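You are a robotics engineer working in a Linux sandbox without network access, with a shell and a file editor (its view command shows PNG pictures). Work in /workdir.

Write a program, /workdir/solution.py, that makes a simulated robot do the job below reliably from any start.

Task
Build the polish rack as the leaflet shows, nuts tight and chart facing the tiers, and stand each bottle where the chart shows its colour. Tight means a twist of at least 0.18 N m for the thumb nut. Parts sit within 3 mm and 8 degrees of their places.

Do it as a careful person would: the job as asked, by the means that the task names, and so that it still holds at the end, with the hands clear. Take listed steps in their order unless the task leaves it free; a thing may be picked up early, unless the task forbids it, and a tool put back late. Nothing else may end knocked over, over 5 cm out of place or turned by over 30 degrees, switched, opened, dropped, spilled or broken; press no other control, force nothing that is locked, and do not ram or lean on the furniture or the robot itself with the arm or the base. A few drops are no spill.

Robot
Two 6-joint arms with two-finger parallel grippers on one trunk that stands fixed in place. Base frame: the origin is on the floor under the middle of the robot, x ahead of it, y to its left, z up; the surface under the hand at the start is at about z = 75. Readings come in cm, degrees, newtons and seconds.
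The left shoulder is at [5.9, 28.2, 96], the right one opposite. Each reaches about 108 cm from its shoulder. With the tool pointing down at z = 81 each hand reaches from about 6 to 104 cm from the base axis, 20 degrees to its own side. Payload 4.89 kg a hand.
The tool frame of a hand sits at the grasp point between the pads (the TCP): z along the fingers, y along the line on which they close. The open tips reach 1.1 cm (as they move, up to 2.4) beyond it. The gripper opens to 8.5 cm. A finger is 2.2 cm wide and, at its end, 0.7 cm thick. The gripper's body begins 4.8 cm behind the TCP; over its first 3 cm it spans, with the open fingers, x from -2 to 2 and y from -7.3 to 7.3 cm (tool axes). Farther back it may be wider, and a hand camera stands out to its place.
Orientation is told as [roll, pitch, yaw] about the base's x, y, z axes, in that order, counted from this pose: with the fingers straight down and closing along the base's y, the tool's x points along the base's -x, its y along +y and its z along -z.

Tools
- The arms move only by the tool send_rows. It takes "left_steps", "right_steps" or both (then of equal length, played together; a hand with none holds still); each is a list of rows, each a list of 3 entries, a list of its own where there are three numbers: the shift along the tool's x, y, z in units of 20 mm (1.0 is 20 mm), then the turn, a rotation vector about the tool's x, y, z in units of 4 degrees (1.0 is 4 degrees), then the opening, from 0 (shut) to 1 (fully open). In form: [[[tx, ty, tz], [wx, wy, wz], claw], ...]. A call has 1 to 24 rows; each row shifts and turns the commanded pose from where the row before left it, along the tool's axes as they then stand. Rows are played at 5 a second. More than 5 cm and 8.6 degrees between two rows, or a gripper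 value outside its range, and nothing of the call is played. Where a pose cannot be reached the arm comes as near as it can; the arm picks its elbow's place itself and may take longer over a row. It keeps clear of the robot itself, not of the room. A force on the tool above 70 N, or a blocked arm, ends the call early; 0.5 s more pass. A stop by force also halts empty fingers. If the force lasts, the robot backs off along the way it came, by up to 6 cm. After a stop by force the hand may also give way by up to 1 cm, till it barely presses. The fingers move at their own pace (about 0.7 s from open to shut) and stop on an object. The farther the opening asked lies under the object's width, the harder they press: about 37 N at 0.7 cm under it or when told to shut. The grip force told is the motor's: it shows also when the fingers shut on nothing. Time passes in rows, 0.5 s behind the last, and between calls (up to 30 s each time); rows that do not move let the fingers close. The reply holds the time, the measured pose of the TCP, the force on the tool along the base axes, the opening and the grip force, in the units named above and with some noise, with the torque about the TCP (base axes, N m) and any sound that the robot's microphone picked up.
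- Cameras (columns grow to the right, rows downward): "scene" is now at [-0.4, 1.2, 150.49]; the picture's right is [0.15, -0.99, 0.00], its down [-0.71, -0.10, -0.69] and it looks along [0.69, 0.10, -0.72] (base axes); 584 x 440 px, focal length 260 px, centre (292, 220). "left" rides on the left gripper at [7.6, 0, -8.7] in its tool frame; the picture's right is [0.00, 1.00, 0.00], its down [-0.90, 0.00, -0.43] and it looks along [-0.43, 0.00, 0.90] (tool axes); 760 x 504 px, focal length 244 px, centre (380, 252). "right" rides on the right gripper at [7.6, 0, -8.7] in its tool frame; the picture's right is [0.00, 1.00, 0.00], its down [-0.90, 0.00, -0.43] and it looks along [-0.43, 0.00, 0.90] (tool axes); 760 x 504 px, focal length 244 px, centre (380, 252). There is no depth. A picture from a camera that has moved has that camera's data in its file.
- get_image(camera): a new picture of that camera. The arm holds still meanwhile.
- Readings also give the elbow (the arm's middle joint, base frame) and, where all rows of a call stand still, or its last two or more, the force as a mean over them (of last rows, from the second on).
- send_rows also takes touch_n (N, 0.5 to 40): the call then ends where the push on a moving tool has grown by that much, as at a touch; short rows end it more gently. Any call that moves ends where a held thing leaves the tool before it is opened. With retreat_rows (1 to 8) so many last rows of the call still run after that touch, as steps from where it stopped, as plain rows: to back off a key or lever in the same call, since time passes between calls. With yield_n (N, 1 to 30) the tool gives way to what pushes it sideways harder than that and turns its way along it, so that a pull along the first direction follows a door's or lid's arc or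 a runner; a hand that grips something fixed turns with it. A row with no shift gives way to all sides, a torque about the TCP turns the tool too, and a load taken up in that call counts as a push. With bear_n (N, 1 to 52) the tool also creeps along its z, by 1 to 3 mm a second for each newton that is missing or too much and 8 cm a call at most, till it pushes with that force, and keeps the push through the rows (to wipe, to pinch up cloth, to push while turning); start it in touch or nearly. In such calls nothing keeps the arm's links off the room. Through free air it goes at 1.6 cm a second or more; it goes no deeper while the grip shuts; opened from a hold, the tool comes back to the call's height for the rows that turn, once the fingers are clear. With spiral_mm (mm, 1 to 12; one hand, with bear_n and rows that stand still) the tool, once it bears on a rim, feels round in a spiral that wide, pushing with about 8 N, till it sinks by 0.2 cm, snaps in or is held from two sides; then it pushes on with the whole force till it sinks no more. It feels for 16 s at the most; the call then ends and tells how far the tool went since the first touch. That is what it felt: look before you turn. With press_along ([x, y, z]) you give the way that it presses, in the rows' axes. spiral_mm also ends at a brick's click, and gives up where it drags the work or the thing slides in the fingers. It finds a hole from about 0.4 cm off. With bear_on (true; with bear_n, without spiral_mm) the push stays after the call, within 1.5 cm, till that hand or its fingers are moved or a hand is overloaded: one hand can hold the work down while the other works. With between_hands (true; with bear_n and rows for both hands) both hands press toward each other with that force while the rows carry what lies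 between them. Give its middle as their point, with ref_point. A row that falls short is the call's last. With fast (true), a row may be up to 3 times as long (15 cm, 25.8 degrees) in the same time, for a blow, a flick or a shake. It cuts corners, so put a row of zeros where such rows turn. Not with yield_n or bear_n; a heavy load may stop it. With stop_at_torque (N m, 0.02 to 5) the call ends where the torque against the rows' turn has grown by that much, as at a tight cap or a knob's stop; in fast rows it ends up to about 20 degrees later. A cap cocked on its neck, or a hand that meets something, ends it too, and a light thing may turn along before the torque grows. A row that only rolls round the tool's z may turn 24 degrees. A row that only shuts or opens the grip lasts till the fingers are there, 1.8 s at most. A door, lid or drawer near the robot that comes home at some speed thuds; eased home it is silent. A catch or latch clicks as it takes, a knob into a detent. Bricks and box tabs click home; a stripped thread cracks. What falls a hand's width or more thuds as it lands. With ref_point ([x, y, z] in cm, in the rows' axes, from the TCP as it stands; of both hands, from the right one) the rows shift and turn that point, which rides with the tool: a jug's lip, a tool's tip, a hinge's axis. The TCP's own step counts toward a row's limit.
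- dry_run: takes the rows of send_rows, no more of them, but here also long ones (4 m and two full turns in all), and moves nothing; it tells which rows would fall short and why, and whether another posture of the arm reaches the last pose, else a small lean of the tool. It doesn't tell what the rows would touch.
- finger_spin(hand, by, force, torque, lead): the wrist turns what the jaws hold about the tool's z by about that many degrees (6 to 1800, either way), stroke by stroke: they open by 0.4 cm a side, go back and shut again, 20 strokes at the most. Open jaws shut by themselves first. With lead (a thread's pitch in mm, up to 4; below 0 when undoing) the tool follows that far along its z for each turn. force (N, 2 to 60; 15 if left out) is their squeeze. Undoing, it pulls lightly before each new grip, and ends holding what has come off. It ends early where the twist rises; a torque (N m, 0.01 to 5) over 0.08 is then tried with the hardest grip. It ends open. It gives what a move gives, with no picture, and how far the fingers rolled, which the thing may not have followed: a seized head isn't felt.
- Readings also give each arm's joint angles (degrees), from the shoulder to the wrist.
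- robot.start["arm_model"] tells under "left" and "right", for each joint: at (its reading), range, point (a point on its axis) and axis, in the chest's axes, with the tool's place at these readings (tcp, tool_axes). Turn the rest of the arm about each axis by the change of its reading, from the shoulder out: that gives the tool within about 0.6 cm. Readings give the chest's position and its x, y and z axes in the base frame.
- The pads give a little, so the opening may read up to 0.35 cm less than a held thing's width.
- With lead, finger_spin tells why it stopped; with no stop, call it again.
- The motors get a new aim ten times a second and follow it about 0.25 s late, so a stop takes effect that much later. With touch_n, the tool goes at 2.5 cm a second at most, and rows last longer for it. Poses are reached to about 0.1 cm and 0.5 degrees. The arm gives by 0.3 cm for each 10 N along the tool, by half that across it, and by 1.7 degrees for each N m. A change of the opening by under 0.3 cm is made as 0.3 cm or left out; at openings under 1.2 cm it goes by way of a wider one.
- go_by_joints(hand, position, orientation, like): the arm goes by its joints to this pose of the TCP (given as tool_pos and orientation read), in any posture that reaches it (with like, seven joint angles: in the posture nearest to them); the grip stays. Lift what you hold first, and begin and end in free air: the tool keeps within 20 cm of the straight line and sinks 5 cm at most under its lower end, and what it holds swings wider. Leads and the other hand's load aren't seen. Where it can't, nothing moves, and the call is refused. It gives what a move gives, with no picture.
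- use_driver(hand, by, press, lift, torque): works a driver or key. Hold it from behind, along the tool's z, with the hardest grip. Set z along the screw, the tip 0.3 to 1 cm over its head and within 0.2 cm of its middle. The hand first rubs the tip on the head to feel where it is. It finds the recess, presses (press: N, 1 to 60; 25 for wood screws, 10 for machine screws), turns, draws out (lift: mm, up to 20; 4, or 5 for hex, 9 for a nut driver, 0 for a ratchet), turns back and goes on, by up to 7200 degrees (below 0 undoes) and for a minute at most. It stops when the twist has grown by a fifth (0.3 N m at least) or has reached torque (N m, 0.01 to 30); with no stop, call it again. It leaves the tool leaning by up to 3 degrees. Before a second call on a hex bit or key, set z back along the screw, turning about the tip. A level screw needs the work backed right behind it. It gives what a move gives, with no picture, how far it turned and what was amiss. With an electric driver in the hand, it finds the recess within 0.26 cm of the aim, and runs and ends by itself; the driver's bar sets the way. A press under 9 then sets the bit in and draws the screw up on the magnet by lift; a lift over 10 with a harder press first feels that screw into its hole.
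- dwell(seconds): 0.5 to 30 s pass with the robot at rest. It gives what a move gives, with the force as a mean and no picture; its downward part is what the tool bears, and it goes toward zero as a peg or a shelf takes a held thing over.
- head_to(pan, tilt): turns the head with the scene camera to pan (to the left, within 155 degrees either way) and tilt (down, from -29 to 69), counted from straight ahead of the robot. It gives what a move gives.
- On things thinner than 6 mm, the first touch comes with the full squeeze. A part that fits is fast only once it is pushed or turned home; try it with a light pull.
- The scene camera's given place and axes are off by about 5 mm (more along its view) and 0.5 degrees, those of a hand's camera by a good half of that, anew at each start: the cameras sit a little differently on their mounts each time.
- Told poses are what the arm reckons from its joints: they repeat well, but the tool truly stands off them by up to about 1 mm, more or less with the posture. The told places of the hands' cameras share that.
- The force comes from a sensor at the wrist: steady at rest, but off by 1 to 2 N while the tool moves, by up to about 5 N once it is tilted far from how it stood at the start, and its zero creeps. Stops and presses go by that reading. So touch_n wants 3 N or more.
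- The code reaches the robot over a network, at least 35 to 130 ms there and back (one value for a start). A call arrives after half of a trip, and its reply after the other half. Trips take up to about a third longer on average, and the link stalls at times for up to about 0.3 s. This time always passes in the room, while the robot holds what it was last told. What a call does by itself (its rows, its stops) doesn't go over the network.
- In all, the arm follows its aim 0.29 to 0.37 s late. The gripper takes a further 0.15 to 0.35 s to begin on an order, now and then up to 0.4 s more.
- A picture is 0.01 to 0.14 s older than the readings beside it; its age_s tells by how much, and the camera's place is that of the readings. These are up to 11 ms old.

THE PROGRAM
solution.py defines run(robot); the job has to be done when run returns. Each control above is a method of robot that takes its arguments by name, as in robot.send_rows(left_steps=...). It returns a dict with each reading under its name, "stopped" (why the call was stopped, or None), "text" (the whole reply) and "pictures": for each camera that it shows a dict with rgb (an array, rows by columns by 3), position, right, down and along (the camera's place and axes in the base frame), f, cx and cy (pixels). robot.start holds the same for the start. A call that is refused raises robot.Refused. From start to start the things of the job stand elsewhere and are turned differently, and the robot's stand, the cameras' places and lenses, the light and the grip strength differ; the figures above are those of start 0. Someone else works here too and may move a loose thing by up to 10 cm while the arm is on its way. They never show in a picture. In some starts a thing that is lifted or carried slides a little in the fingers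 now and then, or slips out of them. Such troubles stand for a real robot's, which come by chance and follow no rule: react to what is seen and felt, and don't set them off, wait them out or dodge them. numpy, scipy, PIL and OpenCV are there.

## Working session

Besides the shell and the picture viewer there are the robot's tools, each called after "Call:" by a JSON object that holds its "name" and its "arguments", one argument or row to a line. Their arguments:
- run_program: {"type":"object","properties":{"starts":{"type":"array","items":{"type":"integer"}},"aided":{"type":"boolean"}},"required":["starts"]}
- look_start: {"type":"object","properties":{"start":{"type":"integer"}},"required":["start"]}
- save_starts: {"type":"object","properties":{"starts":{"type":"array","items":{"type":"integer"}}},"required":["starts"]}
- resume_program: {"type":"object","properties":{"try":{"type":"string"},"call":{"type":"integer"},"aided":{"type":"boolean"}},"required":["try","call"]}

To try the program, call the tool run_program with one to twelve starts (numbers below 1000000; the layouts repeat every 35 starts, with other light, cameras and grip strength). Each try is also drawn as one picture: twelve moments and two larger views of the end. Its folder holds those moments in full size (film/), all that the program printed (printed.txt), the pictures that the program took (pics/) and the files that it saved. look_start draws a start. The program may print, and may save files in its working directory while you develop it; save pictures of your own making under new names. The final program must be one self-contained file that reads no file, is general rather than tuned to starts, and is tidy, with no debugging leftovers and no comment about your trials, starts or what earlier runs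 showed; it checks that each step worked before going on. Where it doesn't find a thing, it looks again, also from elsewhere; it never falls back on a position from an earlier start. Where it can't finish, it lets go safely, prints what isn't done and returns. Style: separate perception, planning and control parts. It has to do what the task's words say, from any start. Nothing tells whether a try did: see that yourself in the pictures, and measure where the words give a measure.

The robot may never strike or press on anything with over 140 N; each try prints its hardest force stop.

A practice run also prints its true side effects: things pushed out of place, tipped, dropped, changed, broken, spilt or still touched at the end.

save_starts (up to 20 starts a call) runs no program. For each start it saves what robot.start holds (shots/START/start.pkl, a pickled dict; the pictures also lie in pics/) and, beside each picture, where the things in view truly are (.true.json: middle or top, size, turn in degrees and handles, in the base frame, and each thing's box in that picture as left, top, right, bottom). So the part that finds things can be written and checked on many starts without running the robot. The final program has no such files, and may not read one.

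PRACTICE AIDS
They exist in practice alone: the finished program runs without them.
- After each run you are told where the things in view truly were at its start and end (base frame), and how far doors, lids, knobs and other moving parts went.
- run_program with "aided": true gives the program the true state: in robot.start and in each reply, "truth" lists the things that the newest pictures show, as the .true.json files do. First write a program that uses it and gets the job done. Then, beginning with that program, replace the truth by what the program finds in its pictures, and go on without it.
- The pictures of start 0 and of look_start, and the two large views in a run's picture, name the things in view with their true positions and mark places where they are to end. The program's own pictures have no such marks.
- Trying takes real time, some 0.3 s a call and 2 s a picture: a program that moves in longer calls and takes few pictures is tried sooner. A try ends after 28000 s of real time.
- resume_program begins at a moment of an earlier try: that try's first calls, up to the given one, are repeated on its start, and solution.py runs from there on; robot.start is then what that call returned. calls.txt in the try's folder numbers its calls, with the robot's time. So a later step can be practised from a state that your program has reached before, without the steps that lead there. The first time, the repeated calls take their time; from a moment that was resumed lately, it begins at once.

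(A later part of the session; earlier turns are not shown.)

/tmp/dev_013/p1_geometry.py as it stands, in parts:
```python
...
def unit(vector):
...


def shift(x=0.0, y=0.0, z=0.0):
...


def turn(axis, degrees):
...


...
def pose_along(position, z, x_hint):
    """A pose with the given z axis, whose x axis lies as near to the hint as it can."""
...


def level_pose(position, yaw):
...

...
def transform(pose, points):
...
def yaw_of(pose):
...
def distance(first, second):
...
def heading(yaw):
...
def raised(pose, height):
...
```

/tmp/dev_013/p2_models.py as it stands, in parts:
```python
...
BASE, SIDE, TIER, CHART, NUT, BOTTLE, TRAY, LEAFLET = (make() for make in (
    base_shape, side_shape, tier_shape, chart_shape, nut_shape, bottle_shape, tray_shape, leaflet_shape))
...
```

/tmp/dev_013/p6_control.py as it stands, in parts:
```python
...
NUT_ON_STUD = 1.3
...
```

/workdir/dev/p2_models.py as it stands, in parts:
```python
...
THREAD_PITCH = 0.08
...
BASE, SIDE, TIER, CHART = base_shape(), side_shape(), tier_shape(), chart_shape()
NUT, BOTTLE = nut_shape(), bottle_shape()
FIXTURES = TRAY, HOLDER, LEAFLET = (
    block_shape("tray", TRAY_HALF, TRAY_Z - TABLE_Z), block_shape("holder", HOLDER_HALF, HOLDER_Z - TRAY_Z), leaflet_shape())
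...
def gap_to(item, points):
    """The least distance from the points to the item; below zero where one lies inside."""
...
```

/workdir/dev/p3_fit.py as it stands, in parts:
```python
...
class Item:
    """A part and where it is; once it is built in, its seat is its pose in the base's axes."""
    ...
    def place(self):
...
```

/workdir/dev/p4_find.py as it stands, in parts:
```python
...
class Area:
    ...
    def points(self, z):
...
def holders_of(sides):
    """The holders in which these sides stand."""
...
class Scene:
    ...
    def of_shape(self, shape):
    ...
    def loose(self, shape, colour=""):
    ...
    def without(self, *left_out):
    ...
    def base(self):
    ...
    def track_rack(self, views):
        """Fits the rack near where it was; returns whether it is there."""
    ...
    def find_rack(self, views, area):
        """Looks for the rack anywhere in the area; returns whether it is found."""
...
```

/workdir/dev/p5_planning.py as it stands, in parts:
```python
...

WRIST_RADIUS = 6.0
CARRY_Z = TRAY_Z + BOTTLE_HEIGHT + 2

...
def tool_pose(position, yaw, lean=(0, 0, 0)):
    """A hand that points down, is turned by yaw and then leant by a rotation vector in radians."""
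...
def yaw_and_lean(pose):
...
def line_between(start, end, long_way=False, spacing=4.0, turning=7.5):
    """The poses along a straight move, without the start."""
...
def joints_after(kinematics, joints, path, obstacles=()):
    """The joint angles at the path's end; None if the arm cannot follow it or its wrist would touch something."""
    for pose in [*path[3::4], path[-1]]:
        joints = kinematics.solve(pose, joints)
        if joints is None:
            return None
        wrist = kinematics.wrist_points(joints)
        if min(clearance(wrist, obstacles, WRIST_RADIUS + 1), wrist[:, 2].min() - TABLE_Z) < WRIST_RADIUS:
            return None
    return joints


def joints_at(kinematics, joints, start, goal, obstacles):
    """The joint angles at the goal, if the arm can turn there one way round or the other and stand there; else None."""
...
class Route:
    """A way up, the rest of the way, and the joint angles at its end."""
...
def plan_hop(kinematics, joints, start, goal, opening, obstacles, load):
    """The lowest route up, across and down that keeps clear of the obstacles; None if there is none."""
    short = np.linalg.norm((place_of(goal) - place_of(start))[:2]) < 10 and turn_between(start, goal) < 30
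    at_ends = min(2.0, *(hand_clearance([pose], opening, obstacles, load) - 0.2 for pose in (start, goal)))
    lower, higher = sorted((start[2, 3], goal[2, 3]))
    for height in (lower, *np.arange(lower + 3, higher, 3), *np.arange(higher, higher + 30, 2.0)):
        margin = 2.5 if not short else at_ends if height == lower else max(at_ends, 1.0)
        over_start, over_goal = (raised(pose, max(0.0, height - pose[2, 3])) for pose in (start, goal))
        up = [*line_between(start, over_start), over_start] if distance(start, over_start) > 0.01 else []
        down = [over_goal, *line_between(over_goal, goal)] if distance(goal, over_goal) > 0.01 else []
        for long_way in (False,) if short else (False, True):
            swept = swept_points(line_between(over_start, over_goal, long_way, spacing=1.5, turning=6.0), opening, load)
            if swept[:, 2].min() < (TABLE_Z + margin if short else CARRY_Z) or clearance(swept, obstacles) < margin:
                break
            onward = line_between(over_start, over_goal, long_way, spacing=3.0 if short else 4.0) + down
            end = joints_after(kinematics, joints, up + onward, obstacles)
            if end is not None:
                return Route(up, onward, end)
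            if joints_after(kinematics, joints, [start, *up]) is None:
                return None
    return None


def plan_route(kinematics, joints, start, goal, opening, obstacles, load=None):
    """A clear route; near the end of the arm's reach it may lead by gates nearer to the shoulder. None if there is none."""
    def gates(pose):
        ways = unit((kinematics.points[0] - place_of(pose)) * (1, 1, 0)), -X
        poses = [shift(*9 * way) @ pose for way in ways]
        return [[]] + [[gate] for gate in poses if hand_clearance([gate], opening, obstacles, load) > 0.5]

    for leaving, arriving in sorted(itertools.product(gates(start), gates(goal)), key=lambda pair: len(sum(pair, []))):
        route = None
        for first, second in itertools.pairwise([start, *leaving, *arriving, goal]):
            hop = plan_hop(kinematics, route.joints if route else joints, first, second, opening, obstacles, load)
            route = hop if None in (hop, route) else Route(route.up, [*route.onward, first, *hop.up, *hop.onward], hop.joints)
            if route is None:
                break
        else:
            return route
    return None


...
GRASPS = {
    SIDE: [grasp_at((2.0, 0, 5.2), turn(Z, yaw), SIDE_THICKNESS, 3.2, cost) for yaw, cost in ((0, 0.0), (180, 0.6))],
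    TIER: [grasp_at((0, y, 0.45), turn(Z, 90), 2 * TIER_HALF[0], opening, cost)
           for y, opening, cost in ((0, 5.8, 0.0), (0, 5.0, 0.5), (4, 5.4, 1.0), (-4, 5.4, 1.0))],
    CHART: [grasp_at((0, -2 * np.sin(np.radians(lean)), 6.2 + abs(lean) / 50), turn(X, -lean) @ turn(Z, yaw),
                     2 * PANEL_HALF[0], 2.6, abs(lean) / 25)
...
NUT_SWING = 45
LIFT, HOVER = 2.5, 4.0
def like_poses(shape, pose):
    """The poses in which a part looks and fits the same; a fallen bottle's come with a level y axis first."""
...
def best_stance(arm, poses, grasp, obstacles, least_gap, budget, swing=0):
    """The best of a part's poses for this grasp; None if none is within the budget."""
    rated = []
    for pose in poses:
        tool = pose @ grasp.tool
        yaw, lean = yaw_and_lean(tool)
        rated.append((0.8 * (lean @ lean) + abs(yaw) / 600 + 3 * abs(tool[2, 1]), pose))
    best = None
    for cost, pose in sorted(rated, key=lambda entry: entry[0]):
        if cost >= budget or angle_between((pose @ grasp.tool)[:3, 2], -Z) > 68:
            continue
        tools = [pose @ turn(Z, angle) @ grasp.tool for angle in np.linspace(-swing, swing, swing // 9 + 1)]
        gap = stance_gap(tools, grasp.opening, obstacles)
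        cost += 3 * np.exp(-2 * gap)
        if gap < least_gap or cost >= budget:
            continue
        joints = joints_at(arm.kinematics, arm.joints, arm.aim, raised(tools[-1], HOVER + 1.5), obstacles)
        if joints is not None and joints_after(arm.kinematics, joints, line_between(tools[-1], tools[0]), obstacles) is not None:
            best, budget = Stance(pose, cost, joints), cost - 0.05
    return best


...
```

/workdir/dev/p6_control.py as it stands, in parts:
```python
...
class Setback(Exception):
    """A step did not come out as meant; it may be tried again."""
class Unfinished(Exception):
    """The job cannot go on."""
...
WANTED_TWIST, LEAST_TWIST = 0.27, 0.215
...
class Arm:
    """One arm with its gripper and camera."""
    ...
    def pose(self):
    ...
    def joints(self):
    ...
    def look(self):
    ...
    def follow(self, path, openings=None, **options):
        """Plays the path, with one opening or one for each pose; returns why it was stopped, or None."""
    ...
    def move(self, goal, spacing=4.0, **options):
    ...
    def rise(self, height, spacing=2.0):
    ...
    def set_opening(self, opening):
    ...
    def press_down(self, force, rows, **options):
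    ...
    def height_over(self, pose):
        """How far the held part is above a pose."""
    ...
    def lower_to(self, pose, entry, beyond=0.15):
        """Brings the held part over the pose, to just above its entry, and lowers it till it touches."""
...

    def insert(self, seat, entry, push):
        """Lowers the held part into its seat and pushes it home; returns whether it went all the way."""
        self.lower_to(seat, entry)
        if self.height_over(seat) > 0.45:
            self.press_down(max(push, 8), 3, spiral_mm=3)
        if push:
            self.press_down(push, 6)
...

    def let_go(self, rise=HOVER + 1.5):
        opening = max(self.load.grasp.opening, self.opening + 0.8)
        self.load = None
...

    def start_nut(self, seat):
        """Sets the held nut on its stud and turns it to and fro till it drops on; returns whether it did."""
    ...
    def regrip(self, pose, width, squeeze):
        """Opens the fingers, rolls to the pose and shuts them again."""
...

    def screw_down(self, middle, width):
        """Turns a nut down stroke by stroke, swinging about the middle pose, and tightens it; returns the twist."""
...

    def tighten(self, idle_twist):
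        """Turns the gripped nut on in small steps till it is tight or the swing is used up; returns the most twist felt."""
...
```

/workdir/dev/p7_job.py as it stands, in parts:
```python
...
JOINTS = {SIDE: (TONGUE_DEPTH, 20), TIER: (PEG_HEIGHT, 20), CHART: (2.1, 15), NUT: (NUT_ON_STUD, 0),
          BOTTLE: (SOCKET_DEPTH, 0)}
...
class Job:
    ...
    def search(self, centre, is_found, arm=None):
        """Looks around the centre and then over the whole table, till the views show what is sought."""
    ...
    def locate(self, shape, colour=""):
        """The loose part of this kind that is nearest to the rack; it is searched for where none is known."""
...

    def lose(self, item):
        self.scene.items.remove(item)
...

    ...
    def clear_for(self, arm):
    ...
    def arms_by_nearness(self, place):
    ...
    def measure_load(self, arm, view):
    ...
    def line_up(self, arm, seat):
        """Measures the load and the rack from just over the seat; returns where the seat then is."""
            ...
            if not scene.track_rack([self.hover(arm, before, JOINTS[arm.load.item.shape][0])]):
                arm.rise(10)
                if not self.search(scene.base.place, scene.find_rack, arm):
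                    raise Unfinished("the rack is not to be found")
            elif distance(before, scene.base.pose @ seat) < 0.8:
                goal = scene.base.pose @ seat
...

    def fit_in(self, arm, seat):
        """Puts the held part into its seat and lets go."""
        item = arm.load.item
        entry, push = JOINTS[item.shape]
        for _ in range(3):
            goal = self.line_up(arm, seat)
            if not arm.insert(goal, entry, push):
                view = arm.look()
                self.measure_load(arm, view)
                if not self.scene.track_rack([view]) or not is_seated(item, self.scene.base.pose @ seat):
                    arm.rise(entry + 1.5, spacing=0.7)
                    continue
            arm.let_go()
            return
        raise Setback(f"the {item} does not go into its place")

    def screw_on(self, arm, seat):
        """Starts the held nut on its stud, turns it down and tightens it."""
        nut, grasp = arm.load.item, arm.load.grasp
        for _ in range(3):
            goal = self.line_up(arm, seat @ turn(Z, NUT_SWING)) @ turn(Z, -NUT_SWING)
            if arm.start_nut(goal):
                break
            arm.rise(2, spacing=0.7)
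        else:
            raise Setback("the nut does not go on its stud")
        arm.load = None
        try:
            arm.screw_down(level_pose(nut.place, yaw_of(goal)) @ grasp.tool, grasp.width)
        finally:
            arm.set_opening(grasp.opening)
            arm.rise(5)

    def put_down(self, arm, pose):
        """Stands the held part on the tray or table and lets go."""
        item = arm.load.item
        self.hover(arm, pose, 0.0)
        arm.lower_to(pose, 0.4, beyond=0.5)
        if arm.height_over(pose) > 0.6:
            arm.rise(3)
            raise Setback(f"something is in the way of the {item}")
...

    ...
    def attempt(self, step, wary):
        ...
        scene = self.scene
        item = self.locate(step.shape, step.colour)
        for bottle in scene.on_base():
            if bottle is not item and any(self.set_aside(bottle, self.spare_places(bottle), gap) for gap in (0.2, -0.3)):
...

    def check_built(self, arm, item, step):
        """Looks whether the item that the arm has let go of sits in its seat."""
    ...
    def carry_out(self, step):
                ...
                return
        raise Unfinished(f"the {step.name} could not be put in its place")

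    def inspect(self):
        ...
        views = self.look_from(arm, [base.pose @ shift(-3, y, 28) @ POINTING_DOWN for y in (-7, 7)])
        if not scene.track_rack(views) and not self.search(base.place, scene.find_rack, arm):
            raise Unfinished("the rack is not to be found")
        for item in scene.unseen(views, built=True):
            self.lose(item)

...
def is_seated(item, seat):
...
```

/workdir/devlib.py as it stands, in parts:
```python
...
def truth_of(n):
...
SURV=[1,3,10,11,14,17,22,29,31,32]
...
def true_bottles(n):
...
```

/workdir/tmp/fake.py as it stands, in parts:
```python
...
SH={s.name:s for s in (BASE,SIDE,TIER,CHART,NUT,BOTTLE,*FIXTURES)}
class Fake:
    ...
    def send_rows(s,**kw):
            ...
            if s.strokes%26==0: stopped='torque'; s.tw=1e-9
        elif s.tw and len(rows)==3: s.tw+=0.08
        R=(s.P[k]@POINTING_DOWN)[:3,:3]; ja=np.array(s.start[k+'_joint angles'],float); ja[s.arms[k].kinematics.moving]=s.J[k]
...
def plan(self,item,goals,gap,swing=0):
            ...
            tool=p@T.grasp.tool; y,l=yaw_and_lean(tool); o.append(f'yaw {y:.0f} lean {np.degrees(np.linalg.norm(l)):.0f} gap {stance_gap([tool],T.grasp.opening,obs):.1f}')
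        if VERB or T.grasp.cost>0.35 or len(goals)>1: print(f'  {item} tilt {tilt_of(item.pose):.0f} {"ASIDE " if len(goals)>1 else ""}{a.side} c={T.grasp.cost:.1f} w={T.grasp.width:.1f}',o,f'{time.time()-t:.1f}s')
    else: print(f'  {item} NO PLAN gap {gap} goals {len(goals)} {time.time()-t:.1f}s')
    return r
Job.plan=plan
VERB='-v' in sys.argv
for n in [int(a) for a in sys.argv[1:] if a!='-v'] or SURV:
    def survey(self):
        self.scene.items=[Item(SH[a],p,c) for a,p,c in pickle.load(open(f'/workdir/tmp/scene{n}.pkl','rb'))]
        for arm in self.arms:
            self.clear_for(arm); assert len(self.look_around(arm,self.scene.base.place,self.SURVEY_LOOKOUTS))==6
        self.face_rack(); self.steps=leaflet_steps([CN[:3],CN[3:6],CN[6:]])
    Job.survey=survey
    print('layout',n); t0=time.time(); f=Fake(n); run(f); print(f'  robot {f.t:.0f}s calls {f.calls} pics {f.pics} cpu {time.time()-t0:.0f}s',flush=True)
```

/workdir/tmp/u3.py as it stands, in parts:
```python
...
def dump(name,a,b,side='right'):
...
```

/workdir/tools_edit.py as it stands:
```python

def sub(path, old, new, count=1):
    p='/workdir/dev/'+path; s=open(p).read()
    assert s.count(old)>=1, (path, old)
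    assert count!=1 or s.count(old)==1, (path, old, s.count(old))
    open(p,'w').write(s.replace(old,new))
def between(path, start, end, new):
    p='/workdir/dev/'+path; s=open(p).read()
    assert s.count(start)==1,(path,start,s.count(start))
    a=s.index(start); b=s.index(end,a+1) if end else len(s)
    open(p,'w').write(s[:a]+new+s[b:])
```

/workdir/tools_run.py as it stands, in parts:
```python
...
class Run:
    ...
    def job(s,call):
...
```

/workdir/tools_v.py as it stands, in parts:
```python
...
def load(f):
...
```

```bash
cd /workdir; cat > tmp/mkscenes.py <<'E'
exec(open('/workdir/tools_run.py').read())
rng=np.random.default_rng(0)
for n in range(35):
    if n in SURV: continue
    if n in (0,2,4,5):
        R=Run(f'013_start{n}'); j=R.job(32); it=[i for i in j.scene.items if i.shape not in FIXTURES]
        lf=[i for i in j.scene.items if i.shape is LEAFLET]
    else:
        T=truth_of(n); it=[]; lf=[]
        for t in T:
            c=np.array(t['centre']); nm=t['name']
            if 'base' in nm: it.append(Item(BASE,level_pose((c[0],c[1],76.6),t['yaw']+90)))
            if 'side' in nm: it.append(Item(SIDE,level_pose((c[0],c[1],77.5),t['yaw']+90)))
            if 'tier' in nm: it.append(Item(TIER,level_pose((c[0],c[1],c[2]-1),t['yaw']+90)))
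            if 'chart' in nm: it.append(Item(CHART,level_pose((c[0],c[1],75.9),t['yaw']+90)))
            if t['tilt']>3 and 'bottle' not in nm.split()[-1]: print(n,'tilted',t)
    ch=[i for i in it if i.shape is CHART][0]; sd=max([i for i in it if i.shape is SIDE],key=lambda s:s.place[1])
    if ch.pose[1,0]>0: print('chart dir',n)
    tr=[Item(TRAY,level_pose((*transform(ch.pose,(-12.2,0,0))[:2],75.9),yaw_of(ch.pose)+90)),Item(TRAY,level_pose((*transform(sd.pose,(0,-13.2,0))[:2],75.9),yaw_of(sd.pose)))]
    if not lf: lf=[Item(LEAFLET,shift(tr[0].place[0]+14.3,tr[0].place[1]+2.5,75)@turn(Y,30))]
    if n not in (0,2,4,5):
        for col,t in true_bottles(n).items():
            c=np.array(t['centre']); d=unit((c-tr[0].place)*(1,1,0)); ax=np.cos(np.radians(t['tilt']))*Z+np.sin(np.radians(t['tilt']))*d
            if t['tilt']>80: ax=np.cos(np.radians(t['tilt']))*Z+np.sin(np.radians(t['tilt']))*heading(t['yaw']-90)
            it.append(Item(BOTTLE,pose_along(c-3.6*ax,ax,X if t['tilt']<20 else Z),col))
    while len([i for i in it if i.shape is NUT])<2:
        p=transform(tr[0].pose,(rng.uniform(-8.5,8.5),rng.uniform(-8,12),0))
        if min(gap_to(i,p[None]+Z) for i in it)>3.2: it.append(Item(NUT,shift(*p)))
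    pickle.dump([(i.shape.name,i.pose,i.colour) for i in [*it,*tr,*lf]],open(f'/workdir/tmp/scene{n}.pkl','wb')); print(n,len(it),end='; ')
E
python3 tmp/mkscenes.py; python3 - <<'E'
s=open('/workdir/tmp/fake.py').read()
s=s.replace("self.scene.items=[Item(SH[a],p,c) for a,p,c in pickle.load(open(f'/workdir/tmp/scene{n}.pkl','rb'))]","self.scene.items=[Item(SH[a],p,c) for a,p,c in pickle.load(open(f'/workdir/tmp/scene{n}.pkl','rb'))]; self.scene.items+=holders_of(self.scene.of_shape(SIDE))")
s=s.replace("elif s.tw and len(rows)==3","elif s.tw and len(rows)==2")
open('/workdir/tmp/fake.py','w').write(s)
E
timeout 550 python3 tmp/fake.py 0 4
```

```text
0 18; 2 18; 4 18; 5 18; 6 18; 7 18; 8 18; 9 18; 12 18; 13 18; 15 18; 16 18; 18 18; 19 18; 20 18; 21 18; 23 18; 24 18; 25 18; 26 18; 27 18; 28 18; 30 18; 33 18; 34 18; layout 0
  tier tilt 0 left c=0.5 w=4.2 ['yaw -5 lean 0 gap 0.7', 'yaw 89 lean 0 gap 1.8'] 0.1s
  IK FAIL right [ 69.83237977  18.66709369 102.24673624]
  IK FAIL right [ 69.83237981  18.66709361 106.24673624]
  IK FAIL right [ 69.83237981  18.66709361 106.24673624]
The rack is built and all bottles stand in their places.
  robot 746s calls 333 pics 99 cpu 15s
layout 4
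  tier tilt 0 left c=0.5 w=4.2 ['yaw -12 lean 0 gap 0.7', 'yaw 89 lean 0 gap 1.8'] 0.1s
  nut NO PLAN gap 0.2 goals 1 1.4s
  nut tilt 0 ASIDE right c=0.0 w=2.6 ['yaw 15 lean 0 gap 1.4', 'yaw 1 lean 0 gap 2.0'] 0.1s
The rack is built and all bottles stand in their places.
  robot 766s calls 345 pics 103 cpu 17s
```

```bash
cd /workdir; python3 - <<'E'
exec(open('/workdir/tools_run.py').read())
R=Run('013_start0'); j=R.job(32); k=j.right.kinematics
print(k.limits,k.rest); print(k.points.round(1)); print(k.axes.round(2))
for z in (90,96,99,101,102.2):
  for yaw in (-45,0,45,90):
    J=joints_at(k,j.right.joints,j.right.aim,tool_pose((69.8,18.7,z),yaw),[]); print(z,yaw,None if J is None else J.round(0))
E
```

```text
[[-170.  170.]
 [ -95.  112.]
 [   2.  164.]
 [ -66.  273.]
 [-170.  170.]
 [-175.  175.]] [  7.8    1.03 108.49 109.51  90.     7.8 ]
[[  6.  -42.   96. ]
 [  4.1 -28.3  96. ]
 [  6.7 -41.2 138.5]
 [ 43.3 -36.2 125.4]
 [ 41.5 -23.6 125.4]
 [ 51.4 -22.2 115.4]]
[[ 0.    0.    1.  ]
 [-0.14  0.99  0.  ]
 [-0.14  0.99  0.  ]
 [ 0.14 -0.99  0.  ]
 [-0.99 -0.14  0.  ]
 [-0.   -0.   -1.  ]]
90 -45 [35. 63. 29. 92. 90. 80.]
90 0 [35. 63. 29. 92. 90. 35.]
90 45 [ 35.  63.  29.  92.  90. -10.]
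90 90 [ 35.  63.  29.  92.  90. -55.]
96 -45 [35. 64. 18. 82. 90. 80.]
96 0 [35. 64. 18. 82. 90. 35.]
96 45 [ 35.  64.  18.  82.  90. -10.]
96 90 [ 35.  64.  18.  82.  90. -55.]
99 -45 [35. 68.  6. 74. 90. 80.]
99 0 [35. 68.  6. 74. 90. 35.]
99 45 [ 35.  68.   6.  74.  90. -10.]
99 90 None
101 -45 None
101 0 None
101 45 None
101 90 None
102.2 -45 None
102.2 0 None
102.2 45 None
102.2 90 None
```

```bash
cd /workdir; cat > /tmp/ed6.py <<'E'
exec(open('/workdir/tools_edit.py').read())
sub('p5_planning.py','''        if joints is not None and joints_after(arm.kinematics, joints, line_between(tools[-1], tools[0]), obstacles) is not None:
            best''','''        if joints is None or joints[ELBOW] < LEAST_ELBOW_BEND:
            continue
        if joints_after(arm.kinematics, joints, line_between(tools[-1], tools[0]), obstacles) is not None:
            best''')
sub('p5_planning.py','''WRIST_RADIUS = 6.0
''','''ELBOW, LEAST_ELBOW_BEND = 2, 22
WRIST_RADIUS = 6.0
''')
E
python3 /tmp/ed6.py; (timeout 560 python3 tmp/fake.py $(seq 0 17) > tmp/a.txt 2>&1 &); timeout 560 python3 tmp/fake.py $(seq 18 34) > tmp/b.txt 2>&1; sleep 10; cat tmp/a.txt tmp/b.txt | grep -v "tier tilt 0 left c=0.5" | sed 's/The rack is built and all bottles stand in their places./OK/; s/lean /l/g; s/yaw /y/g; s/gap /g/g; s/ bottle//' | tr -d "'" | cut -c1-110 | awk '{printf "%s%s", (/^layout/ ? "\n" : " |"), $0}' | sed 's/  */ /g'
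```

```text
layout 0 |OK | robot 748s calls 334 pics 99 cpu 13s
layout 1 | purple tilt 76 ASIDE right c=0.6 w=1.6 [y89 l31 g0.4, y0 l45 g2.0] 0.9s | tier NO PLAN g0.2 goals 1 0.0s | tier NO PLAN g0.2 goals 2 0.0s | blue tilt 93 right c=0.6 w=1.6 [y157 l48 g2.0, y73 l45 g1.8] 0.6s | yellow tilt 57 right c=0.8 w=1.6 [y-0 l3 g0.3, y88 l60 g2.0] 1.0s |OK | robot 787s calls 347 pics 103 cpu 16s
layout 2 | nut NO PLAN g0.2 goals 1 0.9s | nut tilt 0 ASIDE right c=0.0 w=2.6 [y-0 l0 g2.0, y-0 l0 g2.0] 0.1s | orange tilt 91 right c=0.6 w=1.6 [y162 l46 g2.0, y-30 l45 g1.4] 0.6s |OK | robot 771s calls 346 pics 103 cpu 18s
layout 3 | orange tilt 78 ASIDE right c=1.6 w=2.8 [y88 l33 g0.9, y0 l45 g2.0] 0.6s | tier tilt 0 left c=1.0 w=4.2 [y-12 l0 g2.0, y1 l0 g2.0] 0.1s | tier NO PLAN g0.2 goals 1 0.0s | tier NO PLAN g0.2 goals 8 0.0s | tier tilt 0 left c=1.0 w=4.2 [y7 l0 g-0.1, y1 l0 g1.8] 0.1s | purple tilt 94 right c=2.0 w=2.8 [y1 l34 g2.0, y-119 l60 g0.4] 0.4s |purple: the right hand has no clear way | purple tilt 94 right c=2.0 w=2.8 [y1 l34 g2.0, y-119 l60 g0.4] 0.4s |purple: the right hand has no clear way | purple tilt 94 right c=2.0 w=2.8 [y1 l34 g2.0, y-119 l60 g0.4] 0.4s |purple: the right hand has no clear way | purple tilt 94 right c=2.0 w=2.8 [y1 l34 g2.0, y-119 l60 g0.4] 0.4s |purple: the right hand has no clear way | purple tilt 94 right c=2.0 w=2.8 [y1 l34 g2.0, y-119 l60 g0.4] 0.4s |purple: the right hand has no clear way | purple tilt 94 right c=2.0 w=2.8 [y1 l34 g2.0, y-119 l60 g0.4] 0.4s |purple: the right hand has no clear way | purple tilt 94 right c=2.0 w=2.8 [y1 l34 g2.0, y-119 l60 g0.4] 0.4s |purple: the right hand has no clear way | purple tilt 94 right c=2.0 w=2.8 [y1 l34 g2.0, y-119 l60 g0.4] 0.4s |purple: the right hand has no clear way |Stopped: the purple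 could not be put in its place. |Not done: purple, blue bottle, teal bottle, green bottle, yellow bottle, orange bottle, red bottle | robot 627s calls 274 pics 74 cpu 11s
layout 4 | nut NO PLAN g0.2 goals 1 0.8s | nut tilt 0 ASIDE right c=0.0 w=2.6 [y15 l0 g1.4, y1 l0 g2.0] 0.1s |OK | robot 766s calls 345 pics 103 cpu 16s
layout 5 | IK FAIL right [ 68.4577476 17.10450817 106.24561303] | IK FAIL right [ 68.4577476 17.10450817 106.24561303] |OK | robot 755s calls 336 pics 99 cpu 15s
layout 6 | nut NO PLAN g0.2 goals 1 0.9s | nut tilt 0 ASIDE right c=0.0 w=2.6 [y15 l0 g2.0, y-0 l0 g2.0] 0.1s |OK | robot 762s calls 343 pics 103 cpu 18s
layout 7 | tier NO PLAN g0.2 goals 1 0.0s | tier NO PLAN g0.2 goals 8 0.0s | tier tilt 0 left c=1.0 w=4.2 [y5 l0 g0.1, y-13 l0 g1.8] 0.1s |OK | robot 746s calls 332 pics 99 cpu 14s
layout 8 | chart tilt 0 right c=0.8 w=0.6 [y-0 l20 g1.3, y88 l20 g2.0] 0.2s | nut NO PLAN g0.2 goals 1 1.2s | nut tilt 0 ASIDE right c=0.0 w=2.6 [y45 l0 g1.7, y-0 l0 g2.0] 0.1s |OK | robot 765s calls 346 pics 103 cpu 19s
layout 9 | purple tilt 92 right c=1.4 w=1.6 [y-7 l35 g1.4, y-18 l60 g1.4] 0.5s |OK | robot 753s calls 334 pics 99 cpu 15s
layout 10 | purple tilt 46 right c=1.2 w=1.6 [y-0 l1 g0.6, y-15 l45 g1.4] 1.0s |OK | robot 754s calls 335 pics 99 cpu 15s
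layout 11 | purple tilt 90 right c=1.0 w=1.6 [y10 l30 g1.4, y155 l60 g1.1] 0.6s |purple: the right hand has no clear way | purple tilt 90 right c=1.0 w=1.6 [y10 l30 g1.4, y155 l60 g1.1] 0.6s |purple: the right hand has no clear way | purple tilt 90 right c=1.0 w=1.6 [y10 l30 g1.4, y155 l60 g1.1] 0.6s |purple: the right hand has no clear way | purple tilt 90 right c=1.0 w=1.6 [y10 l30 g1.4, y155 l60 g1.1] 0.6s |purple: the right hand has no clear way | purple tilt 90 right c=1.0 w=1.6 [y10 l30 g1.4, y155 l60 g1.1] 0.6s |purple: the right hand has no clear way | purple tilt 90 right c=1.0 w=1.6 [y10 l30 g1.4, y155 l60 g1.1] 0.6s |purple: the right hand has no clear way | purple tilt 90 right c=1.0 w=1.6 [y10 l30 g1.4, y155 l60 g1.1] 0.6s |purple: the right hand has no clear way | purple tilt 90 right c=1.0 w=1.6 [y10 l30 g1.4, y155 l60 g1.1] 0.6s |purple: the right hand has no clear way |Stopped: the purple could not be put in its place. |Not done: purple, blue bottle, teal bottle, green bottle, yellow bottle, orange bottle, red bottle | robot 602s calls 261 pics 70 cpu 12s
layout 12 | chart tilt 0 right c=0.8 w=0.6 [y-0 l20 g2.0, y90 l20 g2.0] 0.2s | purple tilt 92 right c=0.6 w=1.6 [y174 l47 g2.0, y-15 l45 g1.0] 0.8s | orange tilt 92 right c=0.8 w=1.6 [y93 l32 g1.6, y-30 l60 g1.4] 0.7s |OK | robot 760s calls 338 pics 99 cpu 14s
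layout 13 | tier tilt 0 left c=1.0 w=4.2 [y3 l0 g0.9, y90 l0 g1.8] 0.1s | orange tilt 90 right c=0.6 w=1.6 [y-0 l45 g2.0, y-30 l45 g1.4] 0.3s |OK | robot 745s calls 333 pics 99 cpu 13s
layout 14 | yellow tilt 47 right c=1.2 w=1.6 [y-0 l2 g0.5, y3 l45 g2.0] 0.8s |OK | robot 743s calls 333 pics 99 cpu 12s
layout 15 | IK FAIL right [ 61.40000427 23.29999975 107.444186 ] | IK FAIL right [ 61.40000427 23.29999975 107.444186 ] | IK FAIL right [ 61.40000568 23.30000116 106.244176 ] | IK FAIL right [ 61.40000568 23.30000116 106.244176 ] |OK | robot 742s calls 333 pics 99 cpu 12s
layout 16 | chart tilt 0 right c=0.8 w=0.6 [y-0 l20 g2.0, y90 l20 g2.0] 0.2s |OK | robot 744s calls 334 pics 99 cpu 14s
layout 17 | orange tilt 79 ASIDE right c=1.6 w=2.8 [y88 l34 g1.3, y-15 l45 g1.9] 0.6s | tier tilt 0 left c=1.0 w=4.2 [y-3 l0 g0.7, y1 l0 g1.8] 0.1s |OK | robot 783s calls 347 pics 103 cpu 14s
layout 18 | orange tilt 90 right c=0.6 w=1.6 [y-95 l45 g2.0, y-30 l45 g1.4] 0.7s |OK | robot 751s calls 335 pics 99 cpu 14s
layout 19 |OK | robot 761s calls 333 pics 99 cpu 15s
layout 20 | IK FAIL right [ 61.39999743 23.30000444 105.44418916] | IK FAIL right [ 61.39999743 23.30000444 105.44418916] | IK FAIL right [ 61.3999946 23.30000161 106.24417916] | IK FAIL right [ 61.3999946 23.30000161 106.24417916] | purple tilt 92 right c=1.8 w=2.8 [y22 l32 g1.0, y-30 l60 g0.4] 0.5s |OK | robot 738s calls 331 pics 99 cpu 13s
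layout 21 | tier tilt 0 left c=1.0 w=4.2 [y4 l0 g0.7, y90 l0 g1.8] 0.1s | teal NO PLAN g0.2 goals 1 2.3s | teal NO PLAN g0.2 goals 8 2.2s | teal tilt 53 right c=1.8 w=2.8 [y32 l14 g-0.3, y-30 l60 g0.4] 1.9s |OK | robot 746s calls 333 pics 99 cpu 19s
layout 22 | nut NO PLAN g0.2 goals 1 0.8s | nut tilt 0 ASIDE right c=0.0 w=2.6 [y-0 l0 g2.0, y4 l0 g2.0] 0.1s | purple tilt 90 right c=0.6 w=1.6 [y180 l45 g2.0, y67 l45 g1.0] 0.8s | orange tilt 93 right c=0.6 w=1.6 [y180 l48 g2.0, y67 l45 g1.4] 0.7s |OK | robot 792s calls 350 pics 102 cpu 19s
layout 23 |OK | robot 740s calls 332 pics 99 cpu 14s
layout 24 | tier tilt 0 left c=1.0 w=4.2 [y-2 l0 g1.3, y87 l0 g1.8] 0.1s |OK | robot 746s calls 333 pics 99 cpu 14s
layout 25 | tier NO PLAN g0.2 goals 1 0.0s | tier NO PLAN g0.2 goals 4 0.0s | yellow tilt 90 right c=1.8 w=2.8 [y-0 l30 g1.3, y52 l60 g0.4] 0.5s |OK | robot 757s calls 335 pics 99 cpu 14s
layout 26 | orange tilt 92 right c=0.8 w=1.6 [y171 l32 g2.0, y-30 l60 g1.4] 0.6s |orange: the right hand has no clear way | orange tilt 92 right c=0.8 w=1.6 [y171 l32 g2.0, y-30 l60 g1.4] 0.6s |orange: the right hand has no clear way | orange tilt 92 right c=0.8 w=1.6 [y171 l32 g2.0, y-30 l60 g1.4] 0.6s |orange: the right hand has no clear way | orange tilt 92 right c=0.8 w=1.6 [y171 l32 g2.0, y-30 l60 g1.4] 0.6s |orange: the right hand has no clear way | orange tilt 92 right c=0.8 w=1.6 [y171 l32 g2.0, y-30 l60 g1.4] 0.6s |orange: the right hand has no clear way | orange tilt 92 right c=0.8 w=1.6 [y171 l32 g2.0, y-30 l60 g1.4] 0.6s |orange: the right hand has no clear way | orange tilt 92 right c=0.8 w=1.6 [y171 l32 g2.0, y-30 l60 g1.4] 0.6s |orange: the right hand has no clear way | orange tilt 92 right c=0.8 w=1.6 [y171 l32 g2.0, y-30 l60 g1.4] 0.6s |orange: the right hand has no clear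 way |Stopped: the orange could not be put in its place. |Not done: orange, red bottle | robot 691s calls 307 pics 87 cpu 15s
layout 27 | IK FAIL right [ 66.40000266 18.29999345 107.44419143] | IK FAIL right [ 66.40000266 18.29999345 107.44419143] |OK | robot 749s calls 335 pics 99 cpu 15s
layout 28 | chart tilt 0 right c=0.8 w=0.6 [y2 l20 g2.0, y90 l20 g2.0] 0.2s | teal NO PLAN g0.2 goals 1 2.8s | teal NO PLAN g0.2 goals 8 2.8s | yellow tilt 0 ASIDE right c=0.1 w=1.6 [y0 l0 g2.0, y0 l0 g2.0] 0.3s | teal NO PLAN g0.2 goals 1 2.7s | teal NO PLAN g0.2 goals 8 2.7s | teal tilt 53 right c=1.8 w=2.8 [y44 l7 g-0.0, y-30 l60 g0.4] 2.3s |OK | robot 778s calls 349 pics 103 cpu 28s
layout 29 | teal tilt 48 right c=1.2 w=1.6 [y-0 l3 g0.5, y64 l45 g1.7] 1.1s | yellow tilt 49 right c=0.6 w=1.6 [y-1 l4 g0.3, y79 l45 g1.8] 0.9s | orange tilt 93 right c=0.6 w=1.6 [y165 l48 g2.0, y64 l45 g1.4] 0.7s |OK | robot 767s calls 338 pics 99 cpu 15s
layout 30 | chart tilt 0 right c=0.8 w=0.6 [y-0 l20 g2.0, y90 l20 g2.0] 0.2s |OK | robot 743s calls 332 pics 99 cpu 14s
layout 31 | purple tilt 92 right c=0.9 w=1.6 [y20 l47 g2.0, y152 l45 g1.0] 0.7s |purple: the right hand has no clear way | purple tilt 92 right c=0.9 w=1.6 [y20 l47 g2.0, y152 l45 g1.0] 0.7s |purple: the right hand has no clear way | purple tilt 92 right c=0.9 w=1.6 [y20 l47 g2.0, y152 l45 g1.0] 0.7s |purple: the right hand has no clear way | purple tilt 92 right c=0.9 w=1.6 [y20 l47 g2.0, y152 l45 g1.0] 0.7s |purple: the right hand has no clear way | purple tilt 92 right c=0.9 w=1.6 [y20 l47 g2.0, y152 l45 g1.0] 0.7s |purple: the right hand has no clear way | purple tilt 92 right c=0.9 w=1.6 [y20 l47 g2.0, y152 l45 g1.0] 0.7s |purple: the right hand has no clear way | purple tilt 92 right c=0.9 w=1.6 [y20 l47 g2.0, y152 l45 g1.0] 0.7s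 |purple: the right hand has no clear way | purple tilt 92 right c=0.9 w=1.6 [y20 l47 g2.0, y152 l45 g1.0] 0.7s |purple: the right hand has no clear way |Stopped: the purple could not be put in its place. |Not done: purple, blue bottle, teal bottle, green bottle, yellow bottle, orange bottle, red bottle | robot 591s calls 251 pics 62 cpu 12s
layout 32 | nut tilt 0 right c=0.5 w=2.6 [y-60 l0 g1.5, y75 l0 g0.8] 1.3s | IK FAIL right [ 76.48225521 8.28813825 106.24549896] | IK FAIL right [ 76.48225521 8.28813825 106.24549896] | black tilt 93 right c=0.9 w=1.6 [y1 l48 g2.0, y180 l45 g1.8] 0.6s |black: the right hand has no clear way | black tilt 93 right c=0.9 w=1.6 [y1 l48 g2.0, y180 l45 g1.8] 0.6s |black: the right hand has no clear way | black tilt 93 right c=0.9 w=1.6 [y1 l48 g2.0, y180 l45 g1.8] 0.6s |black: the right hand has no clear way | black tilt 93 right c=0.9 w=1.6 [y1 l48 g2.0, y180 l45 g1.8] 0.6s |black: the right hand has no clear way | black tilt 93 right c=0.9 w=1.6 [y1 l48 g2.0, y180 l45 g1.8] 0.6s |black: the right hand has no clear way | black tilt 93 right c=0.9 w=1.6 [y1 l48 g2.0, y180 l45 g1.8] 0.6s |black: the right hand has no clear way | black tilt 93 right c=0.9 w=1.6 [y1 l48 g2.0, y180 l45 g1.8] 0.6s |black: the right hand has no clear way | black tilt 93 right c=0.9 w=1.6 [y1 l48 g2.0, y180 l45 g1.8] 0.6s |black: the right hand has no clear way |Stopped: the black could not be put in its place. |Not done: black, pink bottle, purple bottle, blue bottle, teal bottle, green bottle, yellow bottle, orange bot | robot 557s calls 233 pics 52 cpu 11s
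layout 33 | tier tilt 0 left c=1.0 w=4.2 [y5 l0 g2.0, y90 l0 g1.8] 0.1s |OK | robot 741s calls 331 pics 99 cpu 14s
layout 34 | tier tilt 0 left c=1.0 w=4.2 [y-1 l0 g1.9, y90 l0 g1.8] 0.1s | tier tilt 0 left c=1.0 w=4.2 [y9 l0 g2.0, y90 l0 g1.8] 0.2s | teal NO PLAN g0.2 goals 1 2.9s | teal NO PLAN g0.2 goals 8 3.0s | yellow tilt 0 ASIDE right c=0.1 w=1.6 [y0 l0 g2.0, y-0 l0 g2.0] 0.2s | teal NO PLAN g0.2 goals 1 2.9s | teal NO PLAN g0.2 goals 8 3.0s | orange tilt 0 ASIDE right c=0.0 w=1.6 [y45 l12 g2.0, y-0 l12 g2.0] 0.5s | teal NO PLAN g0.2 goals 1 3.2s | teal NO PLAN g0.2 goals 8 3.2s | teal tilt 44 right c=1.4 w=1.6 [y56 l20 g0.1, y-15 l60 g1.4] 2.2s |OK | robot 786s calls 357 pics 107 cpu 34s
```

```bash
cd /workdir; cat > /tmp/ed7.py <<'E'
exec(open('/workdir/tools_edit.py').read())
between('p5_planning.py','''            onward = line_between(over_start, over_goal, long_way, spacing=3.0''','def plan_route','''            across = line_between(over_start, over_goal, long_way, spacing=3.0 if short else 4.0)
            end = joints_after(kinematics, joints, up, obstacles)
            if end is None:
                return None
            for leg in (across, down):
                end = None if end is None else joints_after(kinematics, end, leg, obstacles)
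            if end is not None:
                return Route(up, across + down, end)
    return None


''')
sub('p5_planning.py','for pose in [*path[3::4], path[-1]]:','for pose in path[3:-1:4] + path[-1:]:')
E
python3 /tmp/ed7.py; cat >> tmp/fake.py <<'E'
E
python3 - <<'E'
s=open('/workdir/tmp/fake.py').read()
s=s.replace("VERB='-v' in sys.argv","""VERB='-v' in sys.argv
_travel=Arm.travel
def travel(self,goal,obs,opening=None):
    try: _travel(self,goal,obs,opening)
    except Setback:
        f=lambda p:(p[:3,3].round(1).tolist(),round(yaw_and_lean(p)[0]),np.degrees(yaw_and_lean(p)[1]).round().tolist())
        obs=[i for i in obs if not self.load or i is not self.load.item]
        print('  TRAVEL',sys._getframe(1).f_code.co_name,f(self.aim),f(goal),self.joints.round().tolist(),joints_at(self.kinematics,self.joints,self.aim,goal,obs)); raise Unfinished('x')
Arm.travel=travel""")
s=s.replace("if VERB or T.grasp.cost>0.35 or len(goals)>1:","if VERB or len(goals)>1:").replace("    else: print(f'  {item} NO PLAN","    elif VERB: print(f'  {item} NO PLAN")
open('/workdir/tmp/fake.py','w').write(s)
E
cat > tmp/fk.sh <<'E'
#!/bin/bash
cd /workdir; A=(); B=(); i=0; for n in "$@"; do if (( i++ % 2 )); then B+=($n); else A+=($n); fi; done
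timeout 560 python3 tmp/fake.py ${A[@]} > tmp/a.txt 2>&1 & 
: > tmp/b.txt; [ ${#B[@]} -gt 0 ] && timeout 560 python3 tmp/fake.py ${B[@]} > tmp/b.txt 2>&1; wait
cat tmp/a.txt tmp/b.txt | grep -v '^Not done' | sed 's/The rack is built and all bottles stand in their places./OK/; s/lean /l/g; s/yaw /y/g; s/gap /g/g; s/ bottle//; s/calls.*cpu//; s/robot//; s/layout /L/' | tr -d "'" | cut -c1-200 | awk '{printf "%s%s", (/^L[0-9]/ ? "\n" : " |"), $0}' | sed 's/  */ /g'
E
chmod +x tmp/fk.sh; tmp/fk.sh 3 11 26 31 32 15
```

```text
L3 | orange tilt 78 ASIDE right c=1.6 w=2.8 [y88 l33 g0.9, y0 l45 g2.0] 0.6s | TRAVEL pick ([34.5, -20.5, 89.1], 1, [1.0, -34.0, 0.0]) ([36.6, -24.5, 82.6], 1, [1.0, -34.0, 0.0]) [23.0, -7.0, 158.0, 183.0, 102.0, 19.0] None |Stopped: x. | 621s 9s
L26 | TRAVEL pick ([56.9, 0.7, 91.1], 0, [-0.0, -12.0, 0.0]) ([38.3, -29.5, 82.6], 171, [-5.0, -32.0, 0.0]) [31.0, 26.0, 97.0, 133.0, 96.0, 30.0] None |Stopped: x. | 691s 12s
L32 | TRAVEL pick ([76.5, -8.3, 98.2], 121, [0.0, 0.0, -0.0]) ([41.9, -27.4, 81.4], 1, [1.0, -48.0, 0.0]) [16.0, 41.0, 57.0, 98.0, 90.0, -105.0] None |Stopped: x. | 556s 8s
L11 | TRAVEL pick ([36.6, -22.3, 89.6], 10, [5.0, -30.0, 0.0]) ([38.8, -26.0, 83.0], 10, [5.0, -30.0, 0.0]) [12.0, -13.0, 157.0, 174.0, 91.0, 2.0] None |Stopped: x. | 596s 8s
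L31 | TRAVEL pick ([64.0, 1.2, 97.5], 2, [0.0, -12.0, 0.0]) ([38.2, -20.5, 81.7], 20, [16.0, -44.0, 0.0]) [28.0, 29.0, 82.0, 122.0, 95.0, 25.0] None |Stopped: x. | 591s 8s
L15 |OK | 746s 16s
```

```bash
cd /workdir; cat > /tmp/ed8.py <<'E'
exec(open('/workdir/tools_edit.py').read())
sub('p5_planning.py','joints is None or joints[ELBOW] < LEAST_ELBOW_BEND','joints is None or not LEAST_BEND < joints[ELBOW] < MOST_BEND')
sub('p5_planning.py','ELBOW, LEAST_ELBOW_BEND = 2, 22','ELBOW, LEAST_BEND, MOST_BEND = 2, 22, 146')
E
python3 /tmp/ed8.py; tmp/fk.sh $(seq 0 34)
```

```text
L0 |OK | 748s 14s
L2 | nut tilt 0 ASIDE right c=0.0 w=2.6 [y-0 l0 g2.0, y-0 l0 g2.0] 0.1s |OK | 771s 21s
L4 | nut tilt 0 ASIDE right c=0.0 w=2.6 [y15 l0 g1.4, y1 l0 g2.0] 0.1s |OK | 766s 17s
L6 | nut tilt 0 ASIDE right c=0.0 w=2.6 [y15 l0 g2.0, y-0 l0 g2.0] 0.1s |OK | 762s 20s
L8 | nut tilt 0 ASIDE right c=0.0 w=2.6 [y45 l0 g1.7, y-0 l0 g2.0] 0.1s |OK | 765s 22s
L10 |OK | 754s 16s
L12 |OK | 760s 16s
L14 |OK | 743s 15s
L16 |OK | 744s 15s
L18 |OK | 751s 16s
L20 |OK | 742s 18s
L22 | nut tilt 0 ASIDE right c=0.0 w=2.6 [y-0 l0 g2.0, y4 l0 g2.0] 0.1s |OK | 789s 22s
L24 |OK | 746s 16s
L26 |OK | 749s 16s
L28 | yellow tilt 0 ASIDE right c=0.1 w=1.6 [y0 l0 g2.0, y0 l0 g2.0] 0.8s |OK | 778s 30s
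L30 |OK | 743s 16s
L32 |OK | 760s 19s
L34 | yellow tilt 0 ASIDE right c=0.1 w=1.6 [y0 l0 g2.0, y-0 l0 g2.0] 0.2s | orange tilt 0 ASIDE right c=0.0 w=1.6 [y45 l12 g2.0, y-0 l12 g2.0] 0.5s |OK | 786s 40s
L1 | purple tilt 76 ASIDE right c=0.6 w=1.6 [y89 l31 g0.4, y0 l45 g2.0] 1.0s |OK | 787s 18s
L3 | orange tilt 78 ASIDE right c=1.6 w=2.8 [y88 l33 g0.9, y0 l45 g2.0] 0.7s |OK | 795s 17s
L5 |OK | 756s 16s
L7 |OK | 746s 16s
L9 |OK | 753s 15s
L11 |OK | 775s 16s
L13 |OK | 745s 15s
L15 |OK | 746s 16s
L17 | orange tilt 79 ASIDE right c=1.6 w=2.8 [y88 l34 g1.3, y-15 l45 g1.9] 0.6s |OK | 783s 16s
L19 |OK | 761s 16s
L21 |OK | 746s 21s
L23 |OK | 740s 15s
L25 |OK | 757s 16s
L27 |OK | 750s 17s
L29 |OK | 767s 16s
L31 |OK | 750s 15s
L33 |OK | 741s 15s
```

```bash
cd /workdir; cat > /tmp/ed9.py <<'E'
exec(open('/workdir/tools_edit.py').read())
between('p6_control.py','    def insert(self','    def let_go','''    def insert(self, seat, entry, push, spiral):
        """Lowers the held part into its seat and pushes it home; returns whether it has entered."""
        self.lower_to(seat, entry)
        if self.height_over(seat) > 0.45:
            self.press_down(max(push, 8), 3, spiral_mm=spiral)
        for force in (push, 1.5 * push) if push else ():
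            self.press_down(force, 6)
            if not 0.25 < self.height_over(seat) < entry - 0.3:
                break
        return self.height_over(seat) < (entry - 0.3 if push else 0.3)

''')
between('p7_job.py','    def fit_in(self','    def put_down','''    def fit_in(self, arm, seat):
        """Puts the held part into its seat and lets go."""
        item = arm.load.item
        entry, push = JOINTS[item.shape]
        for spiral in (3, 5, 7):
            goal = self.line_up(arm, seat)
            if not arm.insert(goal, entry, push, spiral):
                view = arm.look()
                self.measure_load(arm, view)
                if not self.scene.track_rack([view]) or not is_seated(item, self.scene.base.pose @ seat):
                    arm.rise(entry + 1.5, spacing=0.7)
                    continue
            arm.let_go()
            return
        raise Setback(f"the {item} does not go into its place")

    def screw_on(self, arm, seat):
        """Starts the held nut on its stud, turns it down and tightens it."""
        nut, grasp = arm.load.item, arm.load.grasp
        for _ in range(3):
            goal = self.line_up(arm, seat @ turn(Z, NUT_SWING)) @ turn(Z, -NUT_SWING)
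            if arm.start_nut(goal):
                arm.load = None
                arm.screw_down(level_pose(nut.place, yaw_of(goal)), grasp)
                return
            arm.rise(2, spacing=0.7)
        raise Setback("the nut does not go on its stud")

    def screw_further(self, nut, seat):
        """Goes on with a nut that is on its stud already; returns the arm that did it."""
        scene, grasp = self.scene, GRASPS[NUT][0]
        for arm in self.arms_by_nearness(nut.place):
            stance = best_stance(arm, like_poses(NUT, nut.pose), grasp, scene.without(nut), 0.0, np.inf, NUT_SWING)
            if stance:
                self.clear_for(arm)
                arm.travel(raised(stance.pose @ grasp.tool, HOVER + 1.5), scene.items, grasp.opening)
                if not scene.track_rack([arm.look()]):
                    self.find_rack(arm)
                    raise Setback("the rack is not where it was")
                middle = level_pose((*(scene.base.pose @ seat)[:2, 3], nut.place[2]), yaw_of(stance.pose))
                arm.move(middle @ grasp.tool, spacing=1.0, touch_n=5)
                arm.screw_down(middle, grasp)
                return arm
        raise Unfinished("the nut is out of reach")

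''')
sub('p7_job.py','''                arm.rise(10)
                if not self.search(scene.base.place, scene.find_rack, arm):
                    raise Unfinished("the rack is not to be found")
''','''                self.find_rack(arm)
''')
sub('p7_job.py','''        if not scene.track_rack(views) and not self.search(base.place, scene.find_rack, arm):
            raise Unfinished("the rack is not to be found")
''','''        if not scene.track_rack(views):
            self.find_rack(arm)
''')
sub('p7_job.py','''    def lose(self, item):''','''    def find_rack(self, arm):
        if not self.search(self.scene.base.place, self.scene.find_rack, arm):
            raise Unfinished("the rack is not to be found")

    def lose(self, item):''')
sub('p7_job.py','''        item = self.locate(step.shape, step.colour)
        for bottle''','''        for nut in scene.loose(NUT) if step.shape is NUT else ():
            if distance(nut.pose, scene.base.pose @ step.seat) < NUT_ON_STUD - 0.3:
                self.check_built(self.screw_further(nut, step.seat), nut, step)
                return
        item = self.locate(step.shape, step.colour)
        for bottle''')
between('p6_control.py','    def screw_down(self','    def tighten','''    def screw_down(self, nut, grasp):
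        """Turns the nut that is at this pose down and tight, and comes away from it."""
        try:
            self.turn_strokes(nut @ grasp.tool, grasp.width)
        finally:
            self.set_opening(grasp.opening)
            self.rise(HOVER + 1.0)

    def turn_strokes(self, middle, width):
        """Turns a nut stroke by stroke, swinging about the middle pose, till it is tight."""
        idle_twists, twists = [], []
        for _ in range(self.MOST_STROKES):
            start = middle @ turn(Z, -NUT_SWING)
            self.regrip(start, width, 0.4)
            if abs(self.opening - width) > 0.35:
                raise Setback("the nut is not between the fingers")
            idle_twists.append(self.twist)
            stroke = [self.aim @ turn(Z, angle) @ shift(z=THREAD_PITCH * angle / 360)
                      for angle in np.linspace(0, 2 * NUT_SWING, 10)[1:]]
            if not self.follow(stroke, stop_at_torque=0.1):
                middle = middle @ shift(z=THREAD_PITCH * 2 * NUT_SWING / 360)
                continue
            self.regrip(start, width, width)
            twists.append(self.tighten(float(np.median(idle_twists))))
            if max(twists) >= WANTED_TWIST or max(twists) >= LEAST_TWIST and len(twists) > 1:
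                return
        raise Setback("the nut does not come tight")

''')
sub('p7_job.py','''        raise Unfinished(f"the {step.name} could not be put in its place")
''','''        if step.shape is not BOTTLE:
            raise Unfinished(f"the {step.name} could not be put in its place")
''')
E
python3 /tmp/ed9.py; tmp/fk.sh 1 2; ./build.sh dev/elog.py; rm -rf /tmp/dev_014; cp -r dev /tmp/dev_014
```

```text
L1 | purple tilt 76 ASIDE right c=0.6 w=1.6 [y89 l31 g0.4, y0 l45 g2.0] 1.1s |OK | 787s 18s
L2 | nut tilt 0 ASIDE right c=0.0 w=2.6 [y-0 l0 g2.0, y-0 l0 g2.0] 0.1s |OK | 771s 21s2368 solution.py
```

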